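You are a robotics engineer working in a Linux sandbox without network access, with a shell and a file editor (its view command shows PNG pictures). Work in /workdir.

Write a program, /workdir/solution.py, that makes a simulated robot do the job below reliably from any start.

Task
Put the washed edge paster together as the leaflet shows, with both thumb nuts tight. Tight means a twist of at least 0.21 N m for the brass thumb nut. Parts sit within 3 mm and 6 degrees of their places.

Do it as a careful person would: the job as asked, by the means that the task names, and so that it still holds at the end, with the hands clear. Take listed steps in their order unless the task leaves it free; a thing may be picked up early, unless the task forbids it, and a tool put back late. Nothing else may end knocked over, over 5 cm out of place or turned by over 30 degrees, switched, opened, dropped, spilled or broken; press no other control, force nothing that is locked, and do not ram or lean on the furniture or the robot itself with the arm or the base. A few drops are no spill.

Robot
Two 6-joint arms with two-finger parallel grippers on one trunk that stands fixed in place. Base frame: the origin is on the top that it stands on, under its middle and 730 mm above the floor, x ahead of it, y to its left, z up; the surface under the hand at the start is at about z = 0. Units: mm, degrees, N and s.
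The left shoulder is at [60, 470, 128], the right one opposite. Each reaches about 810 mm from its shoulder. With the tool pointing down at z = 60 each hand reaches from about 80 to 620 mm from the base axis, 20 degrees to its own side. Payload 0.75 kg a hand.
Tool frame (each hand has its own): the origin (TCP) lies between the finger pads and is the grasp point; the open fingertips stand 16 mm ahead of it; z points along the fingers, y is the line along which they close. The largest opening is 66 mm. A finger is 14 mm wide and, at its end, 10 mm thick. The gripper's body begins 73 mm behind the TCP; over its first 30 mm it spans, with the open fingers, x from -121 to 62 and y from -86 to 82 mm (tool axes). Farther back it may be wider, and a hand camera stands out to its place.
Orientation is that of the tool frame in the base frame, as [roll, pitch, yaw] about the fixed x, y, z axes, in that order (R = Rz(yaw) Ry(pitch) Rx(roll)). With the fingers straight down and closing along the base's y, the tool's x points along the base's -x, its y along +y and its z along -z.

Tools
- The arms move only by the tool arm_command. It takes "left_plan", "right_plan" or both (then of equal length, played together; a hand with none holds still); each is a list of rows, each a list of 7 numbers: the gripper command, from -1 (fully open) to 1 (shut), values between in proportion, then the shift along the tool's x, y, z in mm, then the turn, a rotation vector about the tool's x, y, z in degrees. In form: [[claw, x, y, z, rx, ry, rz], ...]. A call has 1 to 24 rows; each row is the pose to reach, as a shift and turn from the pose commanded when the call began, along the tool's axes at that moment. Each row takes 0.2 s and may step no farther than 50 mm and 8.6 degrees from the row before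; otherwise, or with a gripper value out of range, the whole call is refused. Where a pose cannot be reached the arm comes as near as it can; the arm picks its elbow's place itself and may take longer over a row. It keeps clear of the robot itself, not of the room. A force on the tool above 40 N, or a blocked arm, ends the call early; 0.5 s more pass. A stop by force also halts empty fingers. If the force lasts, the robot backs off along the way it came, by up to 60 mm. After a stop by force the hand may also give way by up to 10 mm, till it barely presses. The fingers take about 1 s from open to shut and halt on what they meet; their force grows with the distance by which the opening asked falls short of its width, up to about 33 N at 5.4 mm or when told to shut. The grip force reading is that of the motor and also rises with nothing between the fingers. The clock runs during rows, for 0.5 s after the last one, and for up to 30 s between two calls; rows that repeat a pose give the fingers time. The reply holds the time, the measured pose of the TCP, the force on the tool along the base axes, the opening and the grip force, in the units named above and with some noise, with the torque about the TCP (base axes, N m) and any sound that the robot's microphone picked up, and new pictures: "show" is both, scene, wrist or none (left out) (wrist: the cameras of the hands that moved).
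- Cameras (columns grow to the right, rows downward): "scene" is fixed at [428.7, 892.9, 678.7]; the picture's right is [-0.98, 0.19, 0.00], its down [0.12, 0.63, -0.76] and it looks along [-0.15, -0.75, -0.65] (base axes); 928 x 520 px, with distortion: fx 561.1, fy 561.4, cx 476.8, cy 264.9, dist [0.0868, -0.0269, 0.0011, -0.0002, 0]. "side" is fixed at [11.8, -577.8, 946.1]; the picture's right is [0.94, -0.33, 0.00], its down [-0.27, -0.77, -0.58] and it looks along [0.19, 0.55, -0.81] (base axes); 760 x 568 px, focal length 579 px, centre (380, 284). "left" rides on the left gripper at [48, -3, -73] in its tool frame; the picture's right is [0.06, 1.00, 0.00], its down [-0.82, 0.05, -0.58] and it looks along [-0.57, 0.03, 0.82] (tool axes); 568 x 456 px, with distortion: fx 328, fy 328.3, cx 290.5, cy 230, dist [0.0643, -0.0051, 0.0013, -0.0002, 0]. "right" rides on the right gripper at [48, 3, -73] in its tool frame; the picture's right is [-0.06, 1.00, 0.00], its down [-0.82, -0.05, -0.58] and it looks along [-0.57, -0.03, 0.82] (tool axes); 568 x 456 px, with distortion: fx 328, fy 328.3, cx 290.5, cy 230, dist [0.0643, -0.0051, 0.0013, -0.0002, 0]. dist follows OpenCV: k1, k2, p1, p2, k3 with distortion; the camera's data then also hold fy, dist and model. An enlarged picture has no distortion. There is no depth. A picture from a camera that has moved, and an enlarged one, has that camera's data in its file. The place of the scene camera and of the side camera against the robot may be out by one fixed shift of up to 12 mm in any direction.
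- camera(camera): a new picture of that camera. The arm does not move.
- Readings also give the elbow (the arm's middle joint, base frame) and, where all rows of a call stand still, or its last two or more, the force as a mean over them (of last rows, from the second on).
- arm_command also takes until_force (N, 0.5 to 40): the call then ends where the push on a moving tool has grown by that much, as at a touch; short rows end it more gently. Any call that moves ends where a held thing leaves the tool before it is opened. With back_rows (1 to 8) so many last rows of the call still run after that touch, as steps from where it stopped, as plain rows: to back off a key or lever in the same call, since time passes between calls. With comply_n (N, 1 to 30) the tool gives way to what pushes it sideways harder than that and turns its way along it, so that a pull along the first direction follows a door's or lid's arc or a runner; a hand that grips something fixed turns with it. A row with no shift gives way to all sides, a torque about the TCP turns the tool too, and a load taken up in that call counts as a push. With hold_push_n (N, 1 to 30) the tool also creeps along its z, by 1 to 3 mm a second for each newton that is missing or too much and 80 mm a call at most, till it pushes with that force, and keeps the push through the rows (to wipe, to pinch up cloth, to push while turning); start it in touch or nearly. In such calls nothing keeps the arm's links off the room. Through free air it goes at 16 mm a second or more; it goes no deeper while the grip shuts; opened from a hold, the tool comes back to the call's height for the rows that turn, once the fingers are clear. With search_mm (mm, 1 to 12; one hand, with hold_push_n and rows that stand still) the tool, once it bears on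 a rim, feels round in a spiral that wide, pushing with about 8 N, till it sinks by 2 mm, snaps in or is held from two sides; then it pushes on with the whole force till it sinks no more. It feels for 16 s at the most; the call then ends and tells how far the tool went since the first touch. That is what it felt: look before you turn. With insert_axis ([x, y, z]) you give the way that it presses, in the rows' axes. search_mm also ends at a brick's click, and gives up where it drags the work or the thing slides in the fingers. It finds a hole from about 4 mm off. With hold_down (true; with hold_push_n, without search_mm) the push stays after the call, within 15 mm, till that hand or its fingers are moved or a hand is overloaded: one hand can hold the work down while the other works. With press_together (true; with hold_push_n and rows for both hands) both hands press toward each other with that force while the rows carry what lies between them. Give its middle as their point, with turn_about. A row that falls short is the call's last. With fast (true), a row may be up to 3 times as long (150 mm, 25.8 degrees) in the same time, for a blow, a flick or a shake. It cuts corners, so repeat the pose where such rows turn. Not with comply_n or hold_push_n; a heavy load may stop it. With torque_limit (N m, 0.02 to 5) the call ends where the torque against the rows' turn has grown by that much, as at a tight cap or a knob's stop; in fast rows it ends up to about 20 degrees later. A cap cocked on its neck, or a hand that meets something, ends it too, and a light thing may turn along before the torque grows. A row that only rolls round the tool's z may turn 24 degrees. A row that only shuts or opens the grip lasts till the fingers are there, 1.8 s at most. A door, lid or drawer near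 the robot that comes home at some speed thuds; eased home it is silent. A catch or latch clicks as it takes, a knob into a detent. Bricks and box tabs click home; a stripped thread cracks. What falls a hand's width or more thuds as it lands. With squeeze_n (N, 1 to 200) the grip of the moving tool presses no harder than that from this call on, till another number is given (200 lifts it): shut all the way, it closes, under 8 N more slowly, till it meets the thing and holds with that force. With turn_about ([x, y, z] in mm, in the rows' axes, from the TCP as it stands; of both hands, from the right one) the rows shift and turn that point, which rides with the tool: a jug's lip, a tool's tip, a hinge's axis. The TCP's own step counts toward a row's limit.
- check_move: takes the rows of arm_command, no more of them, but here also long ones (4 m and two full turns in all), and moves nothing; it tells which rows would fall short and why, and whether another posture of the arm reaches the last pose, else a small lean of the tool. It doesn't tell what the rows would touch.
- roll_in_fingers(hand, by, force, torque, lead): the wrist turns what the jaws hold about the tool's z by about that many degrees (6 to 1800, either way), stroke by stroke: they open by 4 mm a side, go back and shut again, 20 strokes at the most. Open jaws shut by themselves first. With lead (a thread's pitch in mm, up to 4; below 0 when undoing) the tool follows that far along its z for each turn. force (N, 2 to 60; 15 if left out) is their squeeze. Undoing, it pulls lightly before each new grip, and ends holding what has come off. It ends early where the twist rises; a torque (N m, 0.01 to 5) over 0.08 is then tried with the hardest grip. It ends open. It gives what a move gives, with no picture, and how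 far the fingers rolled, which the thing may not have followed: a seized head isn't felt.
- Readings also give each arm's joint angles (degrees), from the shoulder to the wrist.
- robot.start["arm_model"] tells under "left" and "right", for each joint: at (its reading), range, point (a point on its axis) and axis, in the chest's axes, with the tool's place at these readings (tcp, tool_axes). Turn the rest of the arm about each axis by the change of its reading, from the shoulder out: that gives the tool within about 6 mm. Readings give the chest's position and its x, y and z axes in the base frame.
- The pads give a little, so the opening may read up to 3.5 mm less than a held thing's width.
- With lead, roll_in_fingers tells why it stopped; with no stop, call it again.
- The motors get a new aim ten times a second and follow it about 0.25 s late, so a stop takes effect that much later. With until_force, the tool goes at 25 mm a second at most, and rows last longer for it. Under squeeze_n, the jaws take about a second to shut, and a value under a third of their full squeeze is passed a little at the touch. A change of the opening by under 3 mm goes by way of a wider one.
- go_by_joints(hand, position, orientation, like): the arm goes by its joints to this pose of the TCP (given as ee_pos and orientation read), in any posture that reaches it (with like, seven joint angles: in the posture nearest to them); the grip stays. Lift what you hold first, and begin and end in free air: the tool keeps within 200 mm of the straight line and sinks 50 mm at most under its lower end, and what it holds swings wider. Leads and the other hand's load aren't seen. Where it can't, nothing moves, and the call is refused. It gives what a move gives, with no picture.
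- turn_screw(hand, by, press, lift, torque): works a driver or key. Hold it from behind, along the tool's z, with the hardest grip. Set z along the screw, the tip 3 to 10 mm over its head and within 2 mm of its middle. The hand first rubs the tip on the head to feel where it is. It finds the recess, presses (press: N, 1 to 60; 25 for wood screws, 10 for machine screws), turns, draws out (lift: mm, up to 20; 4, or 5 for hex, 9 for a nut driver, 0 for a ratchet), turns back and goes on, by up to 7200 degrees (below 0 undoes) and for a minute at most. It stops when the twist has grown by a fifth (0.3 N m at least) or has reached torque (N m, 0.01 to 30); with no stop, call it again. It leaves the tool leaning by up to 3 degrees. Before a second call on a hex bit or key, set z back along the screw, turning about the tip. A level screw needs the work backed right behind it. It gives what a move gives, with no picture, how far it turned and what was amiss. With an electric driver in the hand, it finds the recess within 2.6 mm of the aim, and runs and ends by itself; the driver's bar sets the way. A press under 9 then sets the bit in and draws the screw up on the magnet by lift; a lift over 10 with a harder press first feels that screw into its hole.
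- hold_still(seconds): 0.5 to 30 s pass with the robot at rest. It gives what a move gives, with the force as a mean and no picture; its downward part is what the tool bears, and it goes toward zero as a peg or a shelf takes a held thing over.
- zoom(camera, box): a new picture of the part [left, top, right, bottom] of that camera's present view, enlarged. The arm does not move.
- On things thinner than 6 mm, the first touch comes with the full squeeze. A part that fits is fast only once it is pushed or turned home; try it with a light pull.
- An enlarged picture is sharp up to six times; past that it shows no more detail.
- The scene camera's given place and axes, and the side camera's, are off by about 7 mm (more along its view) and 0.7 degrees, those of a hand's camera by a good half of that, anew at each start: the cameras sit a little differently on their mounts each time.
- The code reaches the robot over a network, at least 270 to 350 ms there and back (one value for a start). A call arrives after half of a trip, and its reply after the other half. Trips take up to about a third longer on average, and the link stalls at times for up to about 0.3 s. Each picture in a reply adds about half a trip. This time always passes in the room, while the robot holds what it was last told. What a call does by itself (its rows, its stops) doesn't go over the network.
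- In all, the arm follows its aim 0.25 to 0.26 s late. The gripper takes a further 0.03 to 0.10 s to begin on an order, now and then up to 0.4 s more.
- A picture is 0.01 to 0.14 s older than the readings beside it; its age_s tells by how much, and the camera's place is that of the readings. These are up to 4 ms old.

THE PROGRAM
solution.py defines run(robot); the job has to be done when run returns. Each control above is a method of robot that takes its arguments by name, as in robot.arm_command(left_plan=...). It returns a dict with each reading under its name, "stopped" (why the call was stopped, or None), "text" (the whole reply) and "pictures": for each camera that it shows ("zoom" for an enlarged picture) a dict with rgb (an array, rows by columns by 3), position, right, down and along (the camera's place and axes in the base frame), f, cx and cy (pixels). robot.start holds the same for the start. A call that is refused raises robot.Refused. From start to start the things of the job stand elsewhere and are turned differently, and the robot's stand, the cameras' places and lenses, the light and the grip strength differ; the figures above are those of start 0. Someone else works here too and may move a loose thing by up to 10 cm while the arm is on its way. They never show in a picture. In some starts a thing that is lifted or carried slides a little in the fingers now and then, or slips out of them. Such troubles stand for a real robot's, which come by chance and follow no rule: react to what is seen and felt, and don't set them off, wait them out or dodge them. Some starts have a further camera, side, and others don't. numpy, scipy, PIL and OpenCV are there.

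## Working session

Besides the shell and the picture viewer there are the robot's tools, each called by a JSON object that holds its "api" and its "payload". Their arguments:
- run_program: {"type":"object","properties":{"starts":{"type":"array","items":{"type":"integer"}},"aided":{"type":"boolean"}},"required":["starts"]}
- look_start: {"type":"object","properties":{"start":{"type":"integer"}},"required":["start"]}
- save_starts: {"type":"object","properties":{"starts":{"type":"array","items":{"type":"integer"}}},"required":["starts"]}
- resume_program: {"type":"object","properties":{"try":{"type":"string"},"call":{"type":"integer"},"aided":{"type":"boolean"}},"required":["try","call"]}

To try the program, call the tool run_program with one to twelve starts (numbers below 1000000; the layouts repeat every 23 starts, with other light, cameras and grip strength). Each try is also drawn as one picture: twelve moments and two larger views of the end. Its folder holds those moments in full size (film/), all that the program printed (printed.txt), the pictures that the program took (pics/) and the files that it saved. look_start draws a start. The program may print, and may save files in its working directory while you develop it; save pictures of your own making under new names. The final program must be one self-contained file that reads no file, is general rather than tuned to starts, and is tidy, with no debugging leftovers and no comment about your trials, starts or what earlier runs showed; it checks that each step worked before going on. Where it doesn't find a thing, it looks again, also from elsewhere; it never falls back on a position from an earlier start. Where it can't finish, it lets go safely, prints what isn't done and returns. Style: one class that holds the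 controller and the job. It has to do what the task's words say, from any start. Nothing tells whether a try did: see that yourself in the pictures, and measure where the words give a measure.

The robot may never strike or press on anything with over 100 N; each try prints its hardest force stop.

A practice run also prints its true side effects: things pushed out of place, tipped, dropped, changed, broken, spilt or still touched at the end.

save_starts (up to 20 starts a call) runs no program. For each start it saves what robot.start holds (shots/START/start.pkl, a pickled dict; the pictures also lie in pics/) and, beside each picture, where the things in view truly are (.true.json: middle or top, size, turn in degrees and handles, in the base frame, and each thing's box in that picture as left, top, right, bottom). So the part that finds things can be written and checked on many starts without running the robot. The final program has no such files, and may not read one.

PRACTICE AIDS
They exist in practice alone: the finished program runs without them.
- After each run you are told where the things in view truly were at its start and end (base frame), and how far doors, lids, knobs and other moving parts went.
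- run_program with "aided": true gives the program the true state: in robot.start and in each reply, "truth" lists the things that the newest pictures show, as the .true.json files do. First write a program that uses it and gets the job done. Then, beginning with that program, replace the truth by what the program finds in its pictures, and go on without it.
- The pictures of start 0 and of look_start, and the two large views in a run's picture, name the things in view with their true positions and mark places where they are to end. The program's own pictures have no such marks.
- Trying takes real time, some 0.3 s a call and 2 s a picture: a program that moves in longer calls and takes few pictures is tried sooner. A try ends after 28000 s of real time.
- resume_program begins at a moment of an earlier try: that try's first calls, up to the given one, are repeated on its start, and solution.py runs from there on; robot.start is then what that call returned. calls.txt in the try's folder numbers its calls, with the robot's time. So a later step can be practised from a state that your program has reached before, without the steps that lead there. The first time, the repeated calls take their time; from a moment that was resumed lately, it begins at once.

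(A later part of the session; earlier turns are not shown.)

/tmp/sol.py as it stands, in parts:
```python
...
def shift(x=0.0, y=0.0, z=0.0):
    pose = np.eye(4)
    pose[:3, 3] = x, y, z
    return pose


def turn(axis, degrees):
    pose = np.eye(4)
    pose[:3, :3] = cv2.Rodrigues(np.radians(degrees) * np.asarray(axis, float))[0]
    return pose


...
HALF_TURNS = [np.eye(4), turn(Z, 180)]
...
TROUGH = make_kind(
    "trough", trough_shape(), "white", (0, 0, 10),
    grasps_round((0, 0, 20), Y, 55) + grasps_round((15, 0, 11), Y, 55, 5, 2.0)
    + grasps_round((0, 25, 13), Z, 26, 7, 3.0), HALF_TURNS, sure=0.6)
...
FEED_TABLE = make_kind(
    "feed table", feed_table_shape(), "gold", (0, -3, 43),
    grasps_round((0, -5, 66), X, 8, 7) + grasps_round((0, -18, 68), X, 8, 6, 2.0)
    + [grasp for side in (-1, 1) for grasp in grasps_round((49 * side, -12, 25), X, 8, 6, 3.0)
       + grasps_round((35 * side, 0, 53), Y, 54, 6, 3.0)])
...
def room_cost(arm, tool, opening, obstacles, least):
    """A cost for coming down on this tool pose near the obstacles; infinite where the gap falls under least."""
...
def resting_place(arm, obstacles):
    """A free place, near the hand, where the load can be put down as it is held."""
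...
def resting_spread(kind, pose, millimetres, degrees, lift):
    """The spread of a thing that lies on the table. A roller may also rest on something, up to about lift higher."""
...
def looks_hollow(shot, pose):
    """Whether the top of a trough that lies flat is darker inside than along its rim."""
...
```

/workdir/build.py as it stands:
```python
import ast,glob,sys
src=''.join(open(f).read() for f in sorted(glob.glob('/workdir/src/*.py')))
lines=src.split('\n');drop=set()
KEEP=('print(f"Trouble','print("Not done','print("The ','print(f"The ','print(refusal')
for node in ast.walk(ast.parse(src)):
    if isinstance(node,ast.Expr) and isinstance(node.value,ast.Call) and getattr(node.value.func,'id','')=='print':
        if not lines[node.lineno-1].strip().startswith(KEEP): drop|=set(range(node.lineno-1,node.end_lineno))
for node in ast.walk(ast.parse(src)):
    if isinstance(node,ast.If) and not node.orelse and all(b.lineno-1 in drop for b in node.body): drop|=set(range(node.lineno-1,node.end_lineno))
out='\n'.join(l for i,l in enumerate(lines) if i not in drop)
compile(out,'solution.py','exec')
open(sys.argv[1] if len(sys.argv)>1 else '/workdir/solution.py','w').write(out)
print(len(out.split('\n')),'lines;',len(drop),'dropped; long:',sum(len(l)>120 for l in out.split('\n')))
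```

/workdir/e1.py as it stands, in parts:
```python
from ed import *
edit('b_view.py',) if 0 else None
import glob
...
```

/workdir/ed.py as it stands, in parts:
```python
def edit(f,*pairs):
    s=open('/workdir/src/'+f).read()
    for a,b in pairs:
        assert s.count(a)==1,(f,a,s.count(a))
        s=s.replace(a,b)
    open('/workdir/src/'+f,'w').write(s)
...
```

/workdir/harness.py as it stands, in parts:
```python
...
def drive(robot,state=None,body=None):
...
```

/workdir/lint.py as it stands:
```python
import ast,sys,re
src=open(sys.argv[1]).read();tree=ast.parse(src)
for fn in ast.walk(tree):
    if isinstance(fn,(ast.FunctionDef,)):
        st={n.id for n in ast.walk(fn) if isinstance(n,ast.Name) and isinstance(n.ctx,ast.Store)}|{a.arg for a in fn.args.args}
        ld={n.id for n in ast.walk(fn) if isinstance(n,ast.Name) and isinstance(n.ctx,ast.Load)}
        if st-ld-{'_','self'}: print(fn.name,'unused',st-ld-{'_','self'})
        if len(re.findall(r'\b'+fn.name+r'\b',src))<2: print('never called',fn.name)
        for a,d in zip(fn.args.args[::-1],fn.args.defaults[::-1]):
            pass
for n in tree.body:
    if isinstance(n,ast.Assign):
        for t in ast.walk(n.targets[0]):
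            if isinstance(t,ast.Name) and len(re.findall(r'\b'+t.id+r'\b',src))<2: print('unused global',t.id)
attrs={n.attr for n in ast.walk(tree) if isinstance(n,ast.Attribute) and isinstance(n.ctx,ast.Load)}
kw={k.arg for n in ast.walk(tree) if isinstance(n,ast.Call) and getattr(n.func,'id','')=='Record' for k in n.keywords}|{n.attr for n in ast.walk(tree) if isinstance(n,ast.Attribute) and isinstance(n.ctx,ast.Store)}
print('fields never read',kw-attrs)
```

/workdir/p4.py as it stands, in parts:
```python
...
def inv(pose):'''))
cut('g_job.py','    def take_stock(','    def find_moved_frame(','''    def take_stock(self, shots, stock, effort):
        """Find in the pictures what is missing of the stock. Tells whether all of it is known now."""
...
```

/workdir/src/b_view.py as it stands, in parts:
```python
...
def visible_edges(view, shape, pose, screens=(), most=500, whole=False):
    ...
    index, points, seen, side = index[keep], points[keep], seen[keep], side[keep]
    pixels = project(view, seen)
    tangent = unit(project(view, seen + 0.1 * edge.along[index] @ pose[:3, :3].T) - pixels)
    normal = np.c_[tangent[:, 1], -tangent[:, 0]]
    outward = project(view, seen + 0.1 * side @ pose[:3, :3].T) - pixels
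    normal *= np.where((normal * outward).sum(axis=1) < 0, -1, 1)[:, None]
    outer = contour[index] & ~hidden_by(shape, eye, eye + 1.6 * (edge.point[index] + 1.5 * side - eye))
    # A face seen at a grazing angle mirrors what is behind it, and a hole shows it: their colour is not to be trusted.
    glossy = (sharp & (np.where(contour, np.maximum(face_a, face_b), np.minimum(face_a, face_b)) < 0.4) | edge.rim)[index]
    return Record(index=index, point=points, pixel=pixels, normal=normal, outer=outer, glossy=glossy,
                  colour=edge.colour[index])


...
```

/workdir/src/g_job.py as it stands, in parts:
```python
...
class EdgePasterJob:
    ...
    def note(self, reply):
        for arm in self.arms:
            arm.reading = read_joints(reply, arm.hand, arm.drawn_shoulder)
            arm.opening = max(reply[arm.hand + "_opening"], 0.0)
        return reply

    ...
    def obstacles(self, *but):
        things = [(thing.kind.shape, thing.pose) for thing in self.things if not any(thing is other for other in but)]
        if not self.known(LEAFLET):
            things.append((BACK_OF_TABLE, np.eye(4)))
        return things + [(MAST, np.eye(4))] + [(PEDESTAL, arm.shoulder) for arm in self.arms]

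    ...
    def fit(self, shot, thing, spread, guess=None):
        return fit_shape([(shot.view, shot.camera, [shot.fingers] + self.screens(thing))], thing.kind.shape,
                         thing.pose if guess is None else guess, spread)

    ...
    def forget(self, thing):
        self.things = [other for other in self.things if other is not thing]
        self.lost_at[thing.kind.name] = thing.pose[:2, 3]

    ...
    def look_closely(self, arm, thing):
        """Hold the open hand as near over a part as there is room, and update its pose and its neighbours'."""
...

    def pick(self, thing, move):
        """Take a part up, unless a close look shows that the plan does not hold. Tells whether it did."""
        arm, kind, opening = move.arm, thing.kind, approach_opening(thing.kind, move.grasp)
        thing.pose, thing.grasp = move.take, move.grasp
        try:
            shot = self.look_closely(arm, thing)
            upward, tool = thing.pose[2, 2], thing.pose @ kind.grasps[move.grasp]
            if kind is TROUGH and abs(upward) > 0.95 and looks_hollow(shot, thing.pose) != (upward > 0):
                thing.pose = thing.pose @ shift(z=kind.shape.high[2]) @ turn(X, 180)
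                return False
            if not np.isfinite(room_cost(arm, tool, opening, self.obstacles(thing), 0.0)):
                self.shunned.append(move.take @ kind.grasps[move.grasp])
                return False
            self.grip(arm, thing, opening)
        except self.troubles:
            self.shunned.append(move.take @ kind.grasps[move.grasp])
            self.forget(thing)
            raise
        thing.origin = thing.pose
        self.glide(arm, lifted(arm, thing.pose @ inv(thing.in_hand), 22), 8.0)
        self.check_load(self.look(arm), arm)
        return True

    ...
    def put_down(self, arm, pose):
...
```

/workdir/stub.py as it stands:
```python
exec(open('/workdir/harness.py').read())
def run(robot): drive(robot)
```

```bash
cd /workdir; cat src/c_models.py; cat ed.py; cat t57.py
```

```text
# ---------------------------------------------------------------- the edge paster and what stands around it

def frame_shape():
    """Origin under the middle of the base plate; x to the right and y to the rear, seen from the label."""
    parts = [block((-105, 105), (-80, 80), (0, 14), "green", 3.0)]

    def wall(xs, ys, top, rounding=0.4):
        parts.append(block(xs, ys, (13.99, top), "green", rounding))

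    for side in (-1, 1):
        def across(*values):
            return [side * value for value in values]

        wall(across(71.85, 84.15), (19.9, 41.7), 93, 1.0)
        wall(across(71.85, 84.15), (-25.7, -3.9), 93, 1.0)
        wall(across(71.85, 84.15), (-25.7, 41.7), 34, 1.0)
        parts.append(peg(78 * side, 31, [(92.99, 4), (117.8, 4), (119, 3)], "steel"))
        parts.append(peg(78 * side, -15, [(92.99, 3), (99.8, 3), (101.8, 2)], "steel"))
        wall(across(46.6, 50.6), (-10, 26), 22)
        wall((-30, 30), np.add(8, across(28.1, 32)), 22)
        wall(across(40.6, 45.6), (42.2, 67.6), 26)
        for xs, ys in (((40.5, 44.5), (-73.4, -22.7)), ((53.6, 57.6), (-73.4, -22.7)),
                       ((40.5, 57.6), (-73.4, -69.6)), ((40.5, 57.6), (-26.6, -22.7))):
            wall(across(*xs), ys, 26)
    wall((-45.6, 45.6), (62.6, 67.6), 26)
    wall((-30, 30), (39.9, 43.4), 22)
    return make_shape(parts, spacing=1.5)


def bearing_shape(colour, floor, height):
    parts = [block((-13, 13), (-11.1, 11.1), (0, floor), colour)]
    for side in (-1, 1):
        cheek = [(5.5, floor - 0.01), (11.1, floor - 0.01), (11.1, height), (7.2, height), (5.5, height - 1.7)]
        parts.append(solid([(x, side * y, z) for x in (-13, 13) for y, z in cheek], colour))
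        flange = [(8.3, 0), (13, 0), (13, height), (6.8, height), (6.8, 3)]
        parts += [solid([(end * x, side * y, z) for y in (11.09, 16) for x, z in flange], colour) for end in (-1, 1)]
    return make_shape(parts, spacing=0.5)


def roller_shape(radius, knob):
    parts = [drum([(-94, 5), (101 if knob else 94, 5)], "steel", 16),
             drum([(-64, 6.5), (-62, 8), (62, 8), (64, 6.5)], "steel"),
             drum([(-38, radius - 0.7), (-37.3, radius), (37.3, radius), (38, radius - 0.7)], "steel", 36)]
    if knob:
        parts.append(drum([(100, 24.6), (101.3, 25.9), (112.7, 25.9), (114, 24.6)], "red", 36))
    return make_shape(parts)


def rounded_outline(half_x, half_y, radius, z):
    corner = circle(radius, 16)
    return np.array([(sx * (half_x - radius) + corner[k % 16, 0], sy * (half_y - radius) + corner[k % 16, 1], z)
                     for first, (sx, sy) in enumerate(((1, 1), (-1, 1), (-1, -1), (1, -1)))
                     for k in range(4 * first, 4 * first + 5)])


def trough_shape():
    return make_shape([solid(np.vstack([rounded_outline(46, 27.5, 2.5, z) for z in (0, 26)]), "white", 0.6)])


def keeper_shape():
    holes = [(np.c_[circle(4.6, 24) + (0, y), np.full(24, z)], "steel") for y in (-23, 23) for z in (0, 12)]
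    return make_shape([block((-11, 11), (-36, 36), (0, 12), "steel", 0.3)], holes, 0.7)


def nut_shape():
    parts = [peg(0, 0, [(5.5, 13.75), (17, 13.75)], "gold", 24), peg(0, 0, [(0, 8.5), (5.51, 8.5)], "gold", 24)]
    return make_shape(parts, [(np.c_[circle(4.25, 24), np.full(24, z)], "gold") for z in (0, 17)], 0.5)


def wiper_shape():
    return make_shape([block((-40, 40), (0, 10), (0, 75), "red", 1.2), block((-40, 40), (0, 18), (0, 14), "red", 1.2),
                       block((-37, 37), (-17.5, 0.01), (35, 39), "red", 0.5)])


def feed_table_shape():
    legs = [block((45 * side, 53 * side), (-27, 15), (0, 56), "gold", 0.5) for side in (-1, 1)]
    return make_shape([block((-53, 53), (-27, 27), (50, 56), "gold", 0.5),
                       block((-4, 4), (-27, 11), (50, 78), "gold", 0.5)] + legs)


def cradle_shape():
    parts = [block((-75, 75), (-62, 62), (0, 8.5), "wood", 0.3)]
    for xs in ((-57.5, -47.5), (47.5, 57.5)):
        parts.append(block(xs, (-59, 59), (8.49, 26), "wood"))
        parts += [block(xs, ys, (25.99, 36), "wood") for ys in ((-59, -46), (-27, -12), (12, 27), (46, 59))]
    return make_shape(parts, spacing=1.5)


def leaflet_shape():
    board = [(x, y, z) for x in (-210, 210) for y, z in ((-96.5, 3), (-93, 0), (46.5, 262), (43, 265))]
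    stand = [(x, y, z) for x in (-204, 204) for y, z in ((-90, 0), (46, 255), (96, 0))]
    return make_shape([solid(board, "paper"), solid(stand)], spacing=3.0, coarse=15.0)


def open_tips_shape():
    """The outline of the wide open fingertips, exact as the hand's own camera sees it."""
    corners = ((8.5, 32.95, 16), (-1.4, 32.45, 16), (-1.4, 32.95, 16), (18.1, 52, -30), (-16.3, 36.3, -30))
    shape = make_shape([solid([(x, side * y, z) for x, y, z in corners], "black") for side in (-1, 1)], spacing=0.5)
    shape.edge = Record(**{name: rows[shape.edge.point[:, 2] > -29] for name, rows in vars(shape.edge).items()})
    return shape


def finger_solids(opening, sections):
    """A solid for each finger; sections lists (z, the span in x, the span in y from the pad outward)."""
    return [solid([(x, side * (opening / 2 + y), z) for z, xs, ys in sections for x in xs for y in ys])
            for side in (-1, 1)]


@functools.lru_cache(maxsize=None)
def finger_shape(opening):
    """Both fingers as the hand's camera sees them, opened by a whole number of millimetres."""
    front = ((FINGERTIP, (-1.5, 8.5), (0, 1.2)), (-30, (-18, 18.1), (3.4, 19)), (-44, (-25, 21), (4.5, 23)))
    root = ((-44, (-25, 25.5), (5.5, 26.5)), (-59, (-27, 27), (6.5, 26.5)), (-74, (-22, 22), (7, 26.5)))
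    return make_shape(finger_solids(opening, front) + finger_solids(opening, root))


@functools.lru_cache(maxsize=None)
def hand_shape(opening):
    rail = [(a * x, b * y, z) for x, y in ((22, 80), (31, 15)) for a in (-1, 1) for b in (-1, 1) for z in (-74, -108)]
    housing = ((-121, -102), (-100, -89), (-28, -103), (-28, -125), (-118, -138))
    camera = ((52, -68), (30, -76), (30, -86), (53, -92), (64, -81))
    finger = ((FINGERTIP, (-7, 8.5), (0, 10)), (-47, (-26, 27), (4.7, 26.5)), (-74, (-22, 22), (6.5, 26.5)))
    return make_shape(finger_solids(opening, finger) + [
        solid(rail), solid([(x, y, z) for x, z in housing for y in (-23, 23)]),
        solid([(x, y, z) for x, z in camera for y in (-10, 10)]), block((-34, 34), (-42, 42), (-235, -108))],
        coarse=6.0)


def grasps_round(point, axis, width, bite=6.0, cost=0.0, across=2.5):
    """Grasps that close along the axis on the point, from every side; the fingertips pass it by bite."""
    side = np.roll(axis, 1)
    level = np.eye(4)
    level[:3] = np.c_[np.cross(axis, side), axis, side, point]
    return [(level @ turn(Y, angle) @ turn(Z, flip) @ shift(-across, 0, bite - FINGERTIP), width, cost)
            for angle in range(0, 360, 10) for flip in (0, 180)]


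def resting_poses(shape, centre, twins):
    """The different ways in which a shape with this centre of mass can lie on the table, upright first."""
    planes, downs, rests = faces_and_edges(shape.corners)[0], [], []
    for plane in planes[np.argsort(planes[:, 2])]:
        down, height = plane[:3], plane[:3] @ centre + plane[3]
        stable = (planes[:, :3] @ (centre - height * down) + planes[:, 3]).max() < 1e-3
        if stable and height > -60 and all((twins[:, :3, :3] @ down @ other).max() < 0.985 for other in downs):
            axis = np.cross(down, -Z) if abs(down[2]) < 0.9999 else X
            downs.append(down)
            rests.append(shift(z=-plane[3]) @ turn(unit(axis), np.degrees(np.arccos(np.clip(-down[2], -1, 1)))))
    return rests


def make_kind(name, shape, colour, centre=(0, 0, 0), grasps=(), twins=(np.eye(4),), round_about=None, mark=None,
              yaws=None, sure=0.42):
    """twins are the turns that lay the part onto itself; round_about is the axis of a round part; mark is a
    point amid its colour; sure is the quality from which a fit is believed."""
    kind = Record(name=name, shape=shape, colour=colour, twins=np.array(twins), round_about=round_about, yaws=yaws,
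                  sure=sure, centre=np.array(centre, float), mark=np.array(mark or centre, float), rests=[np.eye(4)],
                  grasps=())
    if grasps:
        kind.grasps, kind.widths, kind.costs = (np.array(column) for column in zip(*grasps))
        kind.rests = resting_poses(shape, kind.centre, kind.twins)
    return kind


def make_thing(kind, pose, sought=False):
    """One thing on the table. seat is its place in the frame once it is there; done, that it was seen to sit right;
    sought, that its pose comes from a search for it alone."""
    return Record(kind=kind, pose=pose, seat=None, done=False, tight=False, resets=0, sought=sought)


FINGERTIP, PAD_MIDDLE = 16.0, 2.5
HALF_TURNS = [np.eye(4), turn(Z, 180)]
ROLLS = [turn(X, angle) for angle in range(0, 360, 10)]

FRAME = make_kind("frame", frame_shape(), "green", (0, 0, 14))
CRADLE = make_kind("cradle", cradle_shape(), "wood", (0, 0, 9), twins=HALF_TURNS)
LEAFLET = make_kind("leaflet", leaflet_shape(), "paper", (0, -82, 30), yaws=(-110, -70))
TROUGH = make_kind(
    "trough", trough_shape(), "white", (0, 0, 10),
    grasps_round((0, 0, 20), Y, 55) + grasps_round((15, 0, 11), Y, 55, 5, 2.0)
    + grasps_round((0, 25, 13), Z, 26, 7, 3.0), HALF_TURNS, sure=0.6)
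BRASS_BEARING = make_kind(
    "brass bearing", bearing_shape("gold", 12.5, 24), "gold", (0, 0, 11),
    grasps_round((0, 0, 9), X, 26, 5) + grasps_round((0, 10, 14), X, 26, 5, 4.0)
    + grasps_round((9, 0, 12), Y, 32, 5, 3.0), HALF_TURNS)
BLUE_BEARING = make_kind(
    "blue bearing", bearing_shape("blue", 22.5, 34), "blue", (0, 0, 15),
    grasps_round((0, 0, 19), X, 26, 5) + grasps_round((0, 10, 27), X, 26, 5, 1.0)
    + grasps_round((9, 0, 17), Y, 32, 5, 3.0), HALF_TURNS)
STEEL_ROLLER = make_kind(
    "steel roller", roller_shape(18, True), "red", (10, 0, 0),
    grasps_round((10, 0, 0), Y, 36, 7.5) + grasps_round((28, 0, 0), Y, 36, 7.5, 2.0)
    + grasps_round((-12, 0, 0), Y, 36, 7.5, 3.0) + grasps_round((51, 0, 0), Y, 16, 7, 5.0), ROLLS, X, (107, 0, 0))
RUBBER_ROLLER = make_kind(
    "rubber roller", roller_shape(15, False), "steel", (0, 0, 0),
    grasps_round((0, 0, 0), Y, 30, 8) + grasps_round((28, 0, 0), Y, 30, 8, 2.0)
    + grasps_round((51, 0, 0), Y, 16, 7, 5.0),
    [half @ roll for half in HALF_TURNS for roll in ROLLS], X, sure=0.53)
KEEPER = make_kind(
    "keeper plate", keeper_shape(), "steel", (0, 0, 6),
    grasps_round((0, 0, 6), X, 22, 3) + grasps_round((0, 22, 8), X, 22, 3, 3.0)
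    + grasps_round((2, 10, 6), Z, 12, 4, 3.0),
    HALF_TURNS + [shift(z=12) @ turn(axis, 180) for axis in (X, Y)], sure=0.62)
NUT = make_kind(
    "thumb nut", nut_shape(), "gold", (0, 0, 10),
    grasps_round((0, 0, 11), X, 27.5, 5, across=0.0) + grasps_round((0, 0, 7.5), X, 27.5, 3.5, 3.0, 0.0),
    [turn(Z, angle) for angle in range(0, 360, 15)], Z)
FEED_TABLE = make_kind(
    "feed table", feed_table_shape(), "gold", (0, -3, 43),
    grasps_round((0, -5, 66), X, 8, 7) + grasps_round((0, -18, 68), X, 8, 6, 2.0)
    + [grasp for side in (-1, 1) for grasp in grasps_round((49 * side, -12, 25), X, 8, 6, 3.0)
       + grasps_round((35 * side, 0, 53), Y, 54, 6, 3.0)])
WIPER = make_kind(
    "wiper", wiper_shape(), "red", (0, 5, 34),
    grasps_round((0, 5, 64), Y, 10, 8) + [
        grasp for side in (-1, 1) for grasp in grasps_round((22 * side, 5, 64), Y, 10, 8, 2.0)
        + grasps_round((18 * side, -10, 37), Z, 4, 4, 3.0) + grasps_round((18 * side, 15.5, 7), Z, 14, 3, 3.0)
        + grasps_round((18 * side, 17.5, 7), Z, 14, 2, 5.0)])

# The leaflet's steps: the part, its places in the frame, and the height of its origin where it first meets the frame.
STEPS = [(TROUGH, [(0, 8, 14)], 22),
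         (BRASS_BEARING, [(-78, 8, 34), (78, 8, 34)], 93),
         (STEEL_ROLLER, [(0, 8, 51.5)], 64),
         (BLUE_BEARING, [(-78, 8, 58), (78, 8, 58)], 93),
         (RUBBER_ROLLER, [(0, 8, 85.5)], 98),
         (KEEPER, [(-78, 8, 93), (78, 8, 93)], 119),
         (NUT, [(-78, 31, 112), (78, 31, 112)], 119),
         (FEED_TABLE, [(0, -42, 14)], 26),
         (WIPER, [(0, 44, 14)], 26)]
# Where a part does not go in, it is tried again at these offsets: across the fingers, and from finger to finger.
TRIALS = [[(0, 0), (1.2, 0), (-1.2, 0)], [(0, 0), (0.6, 0.9), (-0.6, -0.9)], [(2, 0), (-2, 0), (0, 0)],
          [(-0.6, 0.9), (0.6, -0.9), (0, 0)]]
# A nut drops to its place above, and is screwed down from there onto the keeper plate.
KEEPER_TOP, THREAD_PITCH, TIGHT = 105.0, 1.5, 0.21
# How many there are of each kind, in the order in which they are best told apart.
STOCK = [(LEAFLET, 1), (CRADLE, 1), (FEED_TABLE, 1), (WIPER, 1), (STEEL_ROLLER, 1), (BLUE_BEARING, 2), (NUT, 2),
         (BRASS_BEARING, 2), (TROUGH, 1), (RUBBER_ROLLER, 1), (KEEPER, 2)]

PEDESTAL = make_shape([solid([(x, y, z) for x, y in circle(108, 16)[1::2] for z in (-128, -119)]),
                       peg(0, 0, [(-119, 72), (-45, 72)], sides=12), peg(0, 0, [(-45, 62), (35, 55)], sides=12),
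                       block((-215, -60), (-55, 55), (-128, -60))], coarse=12.0)
UPPER_ARM = make_shape([block((-22, 22), (-22, 22), (30, 290)), block((-30, 85), (-48, 48), (270, 330))], coarse=12.0)
MAST = make_shape([peg(0, 0, [(0, 49), (58, 49)], sides=12), peg(0, 0, [(58, 35), (95, 35)], sides=12),
                   solid([(x + a, b, z) for x, z in ((-10, 95), (-145, 600)) for a, b in circle(28, 8)])], coarse=12.0)
# Where leaflets may stand. The hands never look from there, and keep out of it until the job's own has been found.
BACK_OF_TABLE = make_shape(
    [solid([(x, y, z) for y in (-1000, 1000) for x, z in ((440, 0), (570, 275), (800, 275), (800, 0))])], coarse=25.0)
OPEN_TIPS = open_tips_shape()
def edit(f,*pairs):
    s=open('/workdir/src/'+f).read()
    for a,b in pairs:
        assert s.count(a)==1,(f,a,s.count(a))
        s=s.replace(a,b)
    open('/workdir/src/'+f,'w').write(s)
def cut(f,a,b,new):
    s=open('/workdir/src/'+f).read();i=s.index(a);j=s.index(b,i) if b else len(s)
    open('/workdir/src/'+f,'w').write(s[:i]+new+s[j:])
exec(open('/workdir/harness.py').read())
import re
name=sys.argv[1];kind=KINDS[name];flip=eval(sys.argv[2])
for r in sorted(glob.glob('runs/04[015]*')+glob.glob('runs/05[45]*')):
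    out=[]
    for m in re.finditer(r'\[(\d+)\]\[(\d+)\]  '+name+':',open(r+'/log.txt').read()):
        d=load_fit(f'{r}/f/fit{int(m[1]):03d}.pkl');a=refit(d);d.guess=d.guess@flip;b=refit(d)
        out.append(f'{a.support:.2f}/{b.support:.2f}')
    print(r[5:],*out,end=' | ',flush=True)
```

```bash
cd /workdir; grep -n "feed table\|Trouble\|== call" runs/055_start144/log.txt | head -80
```

```text
20:  feed table: 0.81@[299. 422.   0.] 0.79@[299. 423.   0.] 0.43@[279. 454.   0.]
33:== call 51 t=125.5 trough
56:== call 77 t=205.3 trough
59:== call 80 t=210.1 trough
60:== call 80 t=210.1 brass bearing
81:== call 109 t=265.3 brass bearing
84:== call 112 t=269.5 brass bearing
95:== call 137 t=322.8 brass bearing
113:== call 165 t=372.0 brass bearing
116:== call 168 t=376.2 brass bearing
117:== call 168 t=376.2 steel roller
138:== call 192 t=418.7 steel roller
141:== call 195 t=422.4 steel roller
142:== call 195 t=422.4 blue bearing
161:== call 262 t=486.9 blue bearing
164:== call 265 t=490.6 blue bearing
175:== call 332 t=554.2 blue bearing
195:== call 365 t=610.1 blue bearing
198:== call 368 t=613.6 blue bearing
199:== call 368 t=613.6 rubber roller
221:== call 393 t=655.7 rubber roller
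224:== call 396 t=659.2 rubber roller
225:== call 396 t=659.2 keeper plate
245:== call 441 t=712.1 keeper plate
248:== call 444 t=715.0 keeper plate
270:== call 491 t=770.6 keeper plate
273:== call 494 t=773.8 keeper plate
274:== call 494 t=773.8 thumb nut
296:== call 525 t=829.0 thumb nut
299:== call 528 t=831.6 thumb nut
329:== call 585 t=958.3 thumb nut
360:== call 622 t=1020.4 thumb nut
363:== call 625 t=1023.0 thumb nut
400:== call 689 t=1160.2 thumb nut
401:== call 689 t=1160.2 feed table
402:feed table: left hand, cost 0.6, to the frame
403:[217][218]  feed table: 0.88 of 400 [ 0.3  0.6  0.6 -0.  -0.5  0.2]
406:[219][220]  held feed table: 0.86 of 322 [ 0.1  0.1  0.1 -0.2 -0.2 -0.1] 7.2
408:[221][222]  held feed table: 0.86 of 320 [-0.2  0.   0.1 -0.   0.3 -0.1] 7.2
413:[225][226]  held feed table: 0.86 of 333 [-0.  -0.  -0.1  0.2  0.2  0. ] 7.2
441:[229][230]  held feed table: 0.71 of 400 [-2.  -0.  -1.1 -0.  11.  -0.2] 7.1
469:[233][234]  held feed table: 0.70 of 400 [-0.4  0.   0.4  0.1  2.7 -0.1] 6.9
471:Trouble: the frame is not where it was.
473:[237][238]  held feed table: 0.72 of 400 [ 0.   0.  -0.1 -0.1 -0.5  0.2] 6.9
478:== call 789 t=1330.0 feed table
479:feed table: left hand, cost 0.6, to the frame
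480:[239][240]  feed table: 0.88 of 400 [ 0.5  0.7  0.5  0.  -0.3 -0.1]
483:[241][242]  held feed table: 0.87 of 329 [-0.5  0.1 -0.2  0.  -0.1 -0.2] 7.3
485:[243][244]  held feed table: 0.87 of 329 [-0.2  0.1  0.  -0.1  0.4 -0. ] 7.3
490:[247][248]  held feed table: 0.87 of 328 [ 0.  -0.  -0.1  0.   0.1  0.1] 7.3
518:[251][252]  held feed table: 0.72 of 400 [-1.2 -0.1 -1.3  0.1 10.1 -0.2] 7.2
546:[255][256]  held feed table: 0.70 of 400 [-0.5  0.   0.2 -0.2  2.3 -0.1] 7.2
548:Trouble: the frame is not where it was.
550:[259][260]  held feed table: 0.71 of 400 [ 0.1  0.  -0.1  0.1 -0.6  0.2] 7.2
555:== call 889 t=1502.5 feed table
556:feed table: left hand, cost 0.6, to the frame
557:[261][262]  feed table: 0.86 of 394 [ 5.5  1.   0.6 -0.  -0.3 -0.5]
560:[263][264]  held feed table: 0.87 of 324 [-0.7  0.1  0.   0.  -0.  -0.2] 6.9
562:[265][266]  held feed table: 0.87 of 325 [-0.2  0.   0.  -0.1  0.3 -0.1] 6.9
567:[269][270]  held feed table: 0.87 of 323 [-0.1 -0.  -0.1  0.1  0.2  0.1] 6.9
595:[273][274]  held feed table: 0.73 of 400 [-1.5  0.1 -1.9  0.2 12.4 -0.1] 7.1
623:[277][278]  held feed table: 0.69 of 400 [-0.4 -0.   0.3 -0.   2.7 -0.1] 7.5
625:Trouble: the frame is not where it was.
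627:[281][282]  held feed table: 0.69 of 400 [ 0.1  0.  -0.1 -0.1 -0.7  0.1] 7.5
632:== call 989 t=1675.2 feed table
633:feed table: left hand, cost 0.6, to the frame
634:[283][284]  feed table: 0.89 of 400 [ 0.7  0.9  0.7 -0.  -0.3 -0.1]
637:[285][286]  held feed table: 0.87 of 332 [-0.4  0.1  0.1 -0.  -0.1  0.1] 7.3
639:[287][288]  held feed table: 0.87 of 332 [-0.2  0.1  0.  -0.1  0.3 -0.1] 7.3
644:[291][292]  held feed table: 0.87 of 332 [ 0.  -0.  -0.1  0.   0.1  0. ] 7.3
672:[295][296]  held feed table: 0.64 of 400 [-1.1 -0.  -1.1  0.1  8.4 -0.3] 7.2
700:[299][300]  held feed table: 0.71 of 400 [-1.1  0.1  0.2  0.1  4.6 -0.3] 7.3
728:[303][304]  held feed table: 0.67 of 400 [-0.5  0.   0.3  0.   3.  -0. ] 7.6
730:Trouble: the frame is not where it was.
732:[307][308]  held feed table: 0.66 of 400 [ 0.1 -0.  -0.1 -0.2 -0.4  0.2] 7.6
737:== call 1116 t=1886.3 feed table
738:feed table: left hand, cost 0.6, to the frame
739:[309][310]  feed table: 0.88 of 400 [ 0.6  1.1  0.7  0.  -0.3 -0.5]
742:[311][312]  held feed table: 0.83 of 365 [-0.4  0.   0.  -0.   0.1 -0.2] 7.5
744:[313][314]  held feed table: 0.83 of 367 [-0.1  0.1  0.  -0.   0.2 -0.1] 7.5
```

```bash
cd /workdir; python3 - <<'E'
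from ed import *
edit('b_view.py',('''    glossy = (sharp & (np.where(contour, np.maximum(face_a, face_b), np.minimum(face_a, face_b)) < 0.4) | edge.rim)[index]
    return Record(index=index, point=points, pixel=pixels, normal=normal, outer=outer, glossy=glossy,
                  colour=edge.colour[index])
''','''    grazing = np.where(contour, np.maximum(face_a, face_b), np.minimum(face_a, face_b)) < 0.4
    return Record(index=index, point=points, pixel=pixels, normal=normal, outer=outer, colour=edge.colour[index],
                  glossy=(sharp & grazing | edge.rim)[index])
'''))
edit('g_job.py',('''    def pick(self, thing, move):
''','''    def other_way_round(self, shot, thing):
        """The true pose of a part whose two sides have been mistaken for each other from afar, or None."""
        kind, upward = thing.kind, thing.pose[2, 2]
        if kind is TROUGH and abs(upward) > 0.95 and looks_hollow(shot, thing.pose) != (upward > 0):
            return thing.pose @ shift(z=kind.shape.high[2]) @ turn(X, 180)
        if kind is FEED_TABLE:
            kept, turned = (self.fit(shot, thing, resting_spread(kind, pose, 4, 4, 2), pose)
                            for pose in thing.pose @ HALF_TURNS)
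            print(f"  way round {kept.support:.2f} {turned.support:.2f}")
            if turned.support > kept.support + 0.02:
                return turned.pose
        return None

    def pick(self, thing, move):
'''),('''            shot = self.look_closely(arm, thing)
            upward, tool = thing.pose[2, 2], thing.pose @ kind.grasps[move.grasp]
            if kind is TROUGH and abs(upward) > 0.95 and looks_hollow(shot, thing.pose) != (upward > 0):
                thing.pose = thing.pose @ shift(z=kind.shape.high[2]) @ turn(X, 180)
                return False
            if not np.isfinite(room_cost(arm, tool, opening, self.obstacles(thing), 0.0)):
''','''            true_pose = self.other_way_round(self.look_closely(arm, thing), thing)
            if true_pose is not None:
                thing.pose = true_pose
                return False
            tool = thing.pose @ kind.grasps[move.grasp]
            if not np.isfinite(room_cost(arm, tool, opening, self.obstacles(thing), 0.0)):
'''),('''        for arm in self.arms:
            if arm.load:
                self.put_down(arm, resting_place(arm, self.obstacles(arm.load)))
''','''        for arm, thing in [(arm, arm.load) for arm in self.arms if arm.load]:
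            self.put_down(arm, resting_place(arm, self.obstacles(thing)))
            self.forget(thing)
'''))
E
cat > solution.py <<'E'
exec(open('/workdir/harness.py').read())
def run(robot): drive(robot, state='/workdir/runs/055_start144/f/state689.pkl')
E
python3 build.py /tmp/sol.py; python3 lint.py /tmp/sol.py; ls runs | tail -3
```

```text
2495 lines; 26 dropped; long: 0
never called __init__
fields never read {None}
055_start146
055_start147
055_start148
```

{"api": "resume_program", "payload": {"try": "055_start144", "call": 689, "aided": true}}

```text
start 144: the program ran to its end; ended at 1272 s after 61 calls; force stops 0; side effects: none; picture: runs/056_start144/film.png
truly, at the start (base frame, mm): edge paster frame middle [312.0, -50.0, 59.0], turned -90.0 degrees; white paste trough middle [160.0, 123.0, 13.0], turned -143.0 degrees; brass bearing middle [440.0, 164.0, 12.0], turned -172.0 degrees; blue bearing middle [177.0, 226.0, 17.0], turned 125.0 degrees; keeper plate middle [159.0, -268.0, 6.0], turned 131.0 degrees; brass bearing middle [248.0, 274.0, 12.0], turned -69.0 degrees; blue bearing middle [162.0, 370.0, 17.0], turned 110.0 degrees; keeper plate middle [194.0, -424.0, 6.0], turned -100.0 degrees; steel paste roller middle [405.0, -339.0, 34.0], turned -94.0 degrees; grey rubber roller middle [453.0, -103.0, 15.0], turned -71.0 degrees; red paste wiper middle [397.0, 257.0, 38.0], turned -147.0 degrees; yellow feed table middle [293.0, 426.0, 39.0], turned -101.0 degrees; brass thumb nut middle [237.0, -205.0, 9.0], turned -24.0 degrees; brass thumb nut middle [134.0, -144.0, 9.0], turned 133.0 degrees; leaflet middle [624.0, -50.0, 133.0], turned -90.0 degrees; roller cradle middle [440.0, -332.0, 18.0], turned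 -94.0 degrees
truly, at the end (base frame, mm): edge paster frame middle [312.0, -50.0, 59.0], turned -90.0 degrees; white paste trough middle [320.0, -51.0, 27.0], turned 90.0 degrees; brass bearing middle [320.0, 27.0, 46.0], turned 90.0 degrees; blue bearing middle [320.0, 28.0, 75.0], turned 90.0 degrees; keeper plate middle [320.0, -128.0, 99.0], turned 90.0 degrees; brass bearing middle [320.0, -129.0, 46.0], turned -90.0 degrees; blue bearing middle [320.0, -129.0, 75.0], turned 90.0 degrees; keeper plate middle [320.0, 28.0, 99.0], turned 90.0 degrees; steel paste roller middle [320.0, -61.0, 52.0], turned -90.0 degrees; grey rubber roller middle [321.0, -51.0, 86.0], turned -90.0 degrees; red paste wiper middle [356.0, -49.0, 52.0], turned -90.0 degrees; yellow feed table middle [270.0, -50.0, 53.0], turned -90.0 degrees; brass thumb nut middle [343.0, -128.0, 113.0], turned 150.0 degrees; brass thumb nut middle [343.0, 28.0, 113.0], turned -146.0 degrees; letter a block middle [323.0, 536.0, 14.0], turned -90.0 degrees; letter e block middle [255.0, 536.0, 14.0], turned -96.0 degrees
The edge paster is put together, and both thumb nuts are tight. 
real 74 cpu 6 calls 750
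```

```bash
cd /workdir; cp stub.py solution.py; mkdir -p old/c11; cp src/*.py old/c11/; df -h /workdir | tail -1; du -sh runs
```

```text
/dev/vda        252G  4.5G   77G   6% /
2.9G	runs
```

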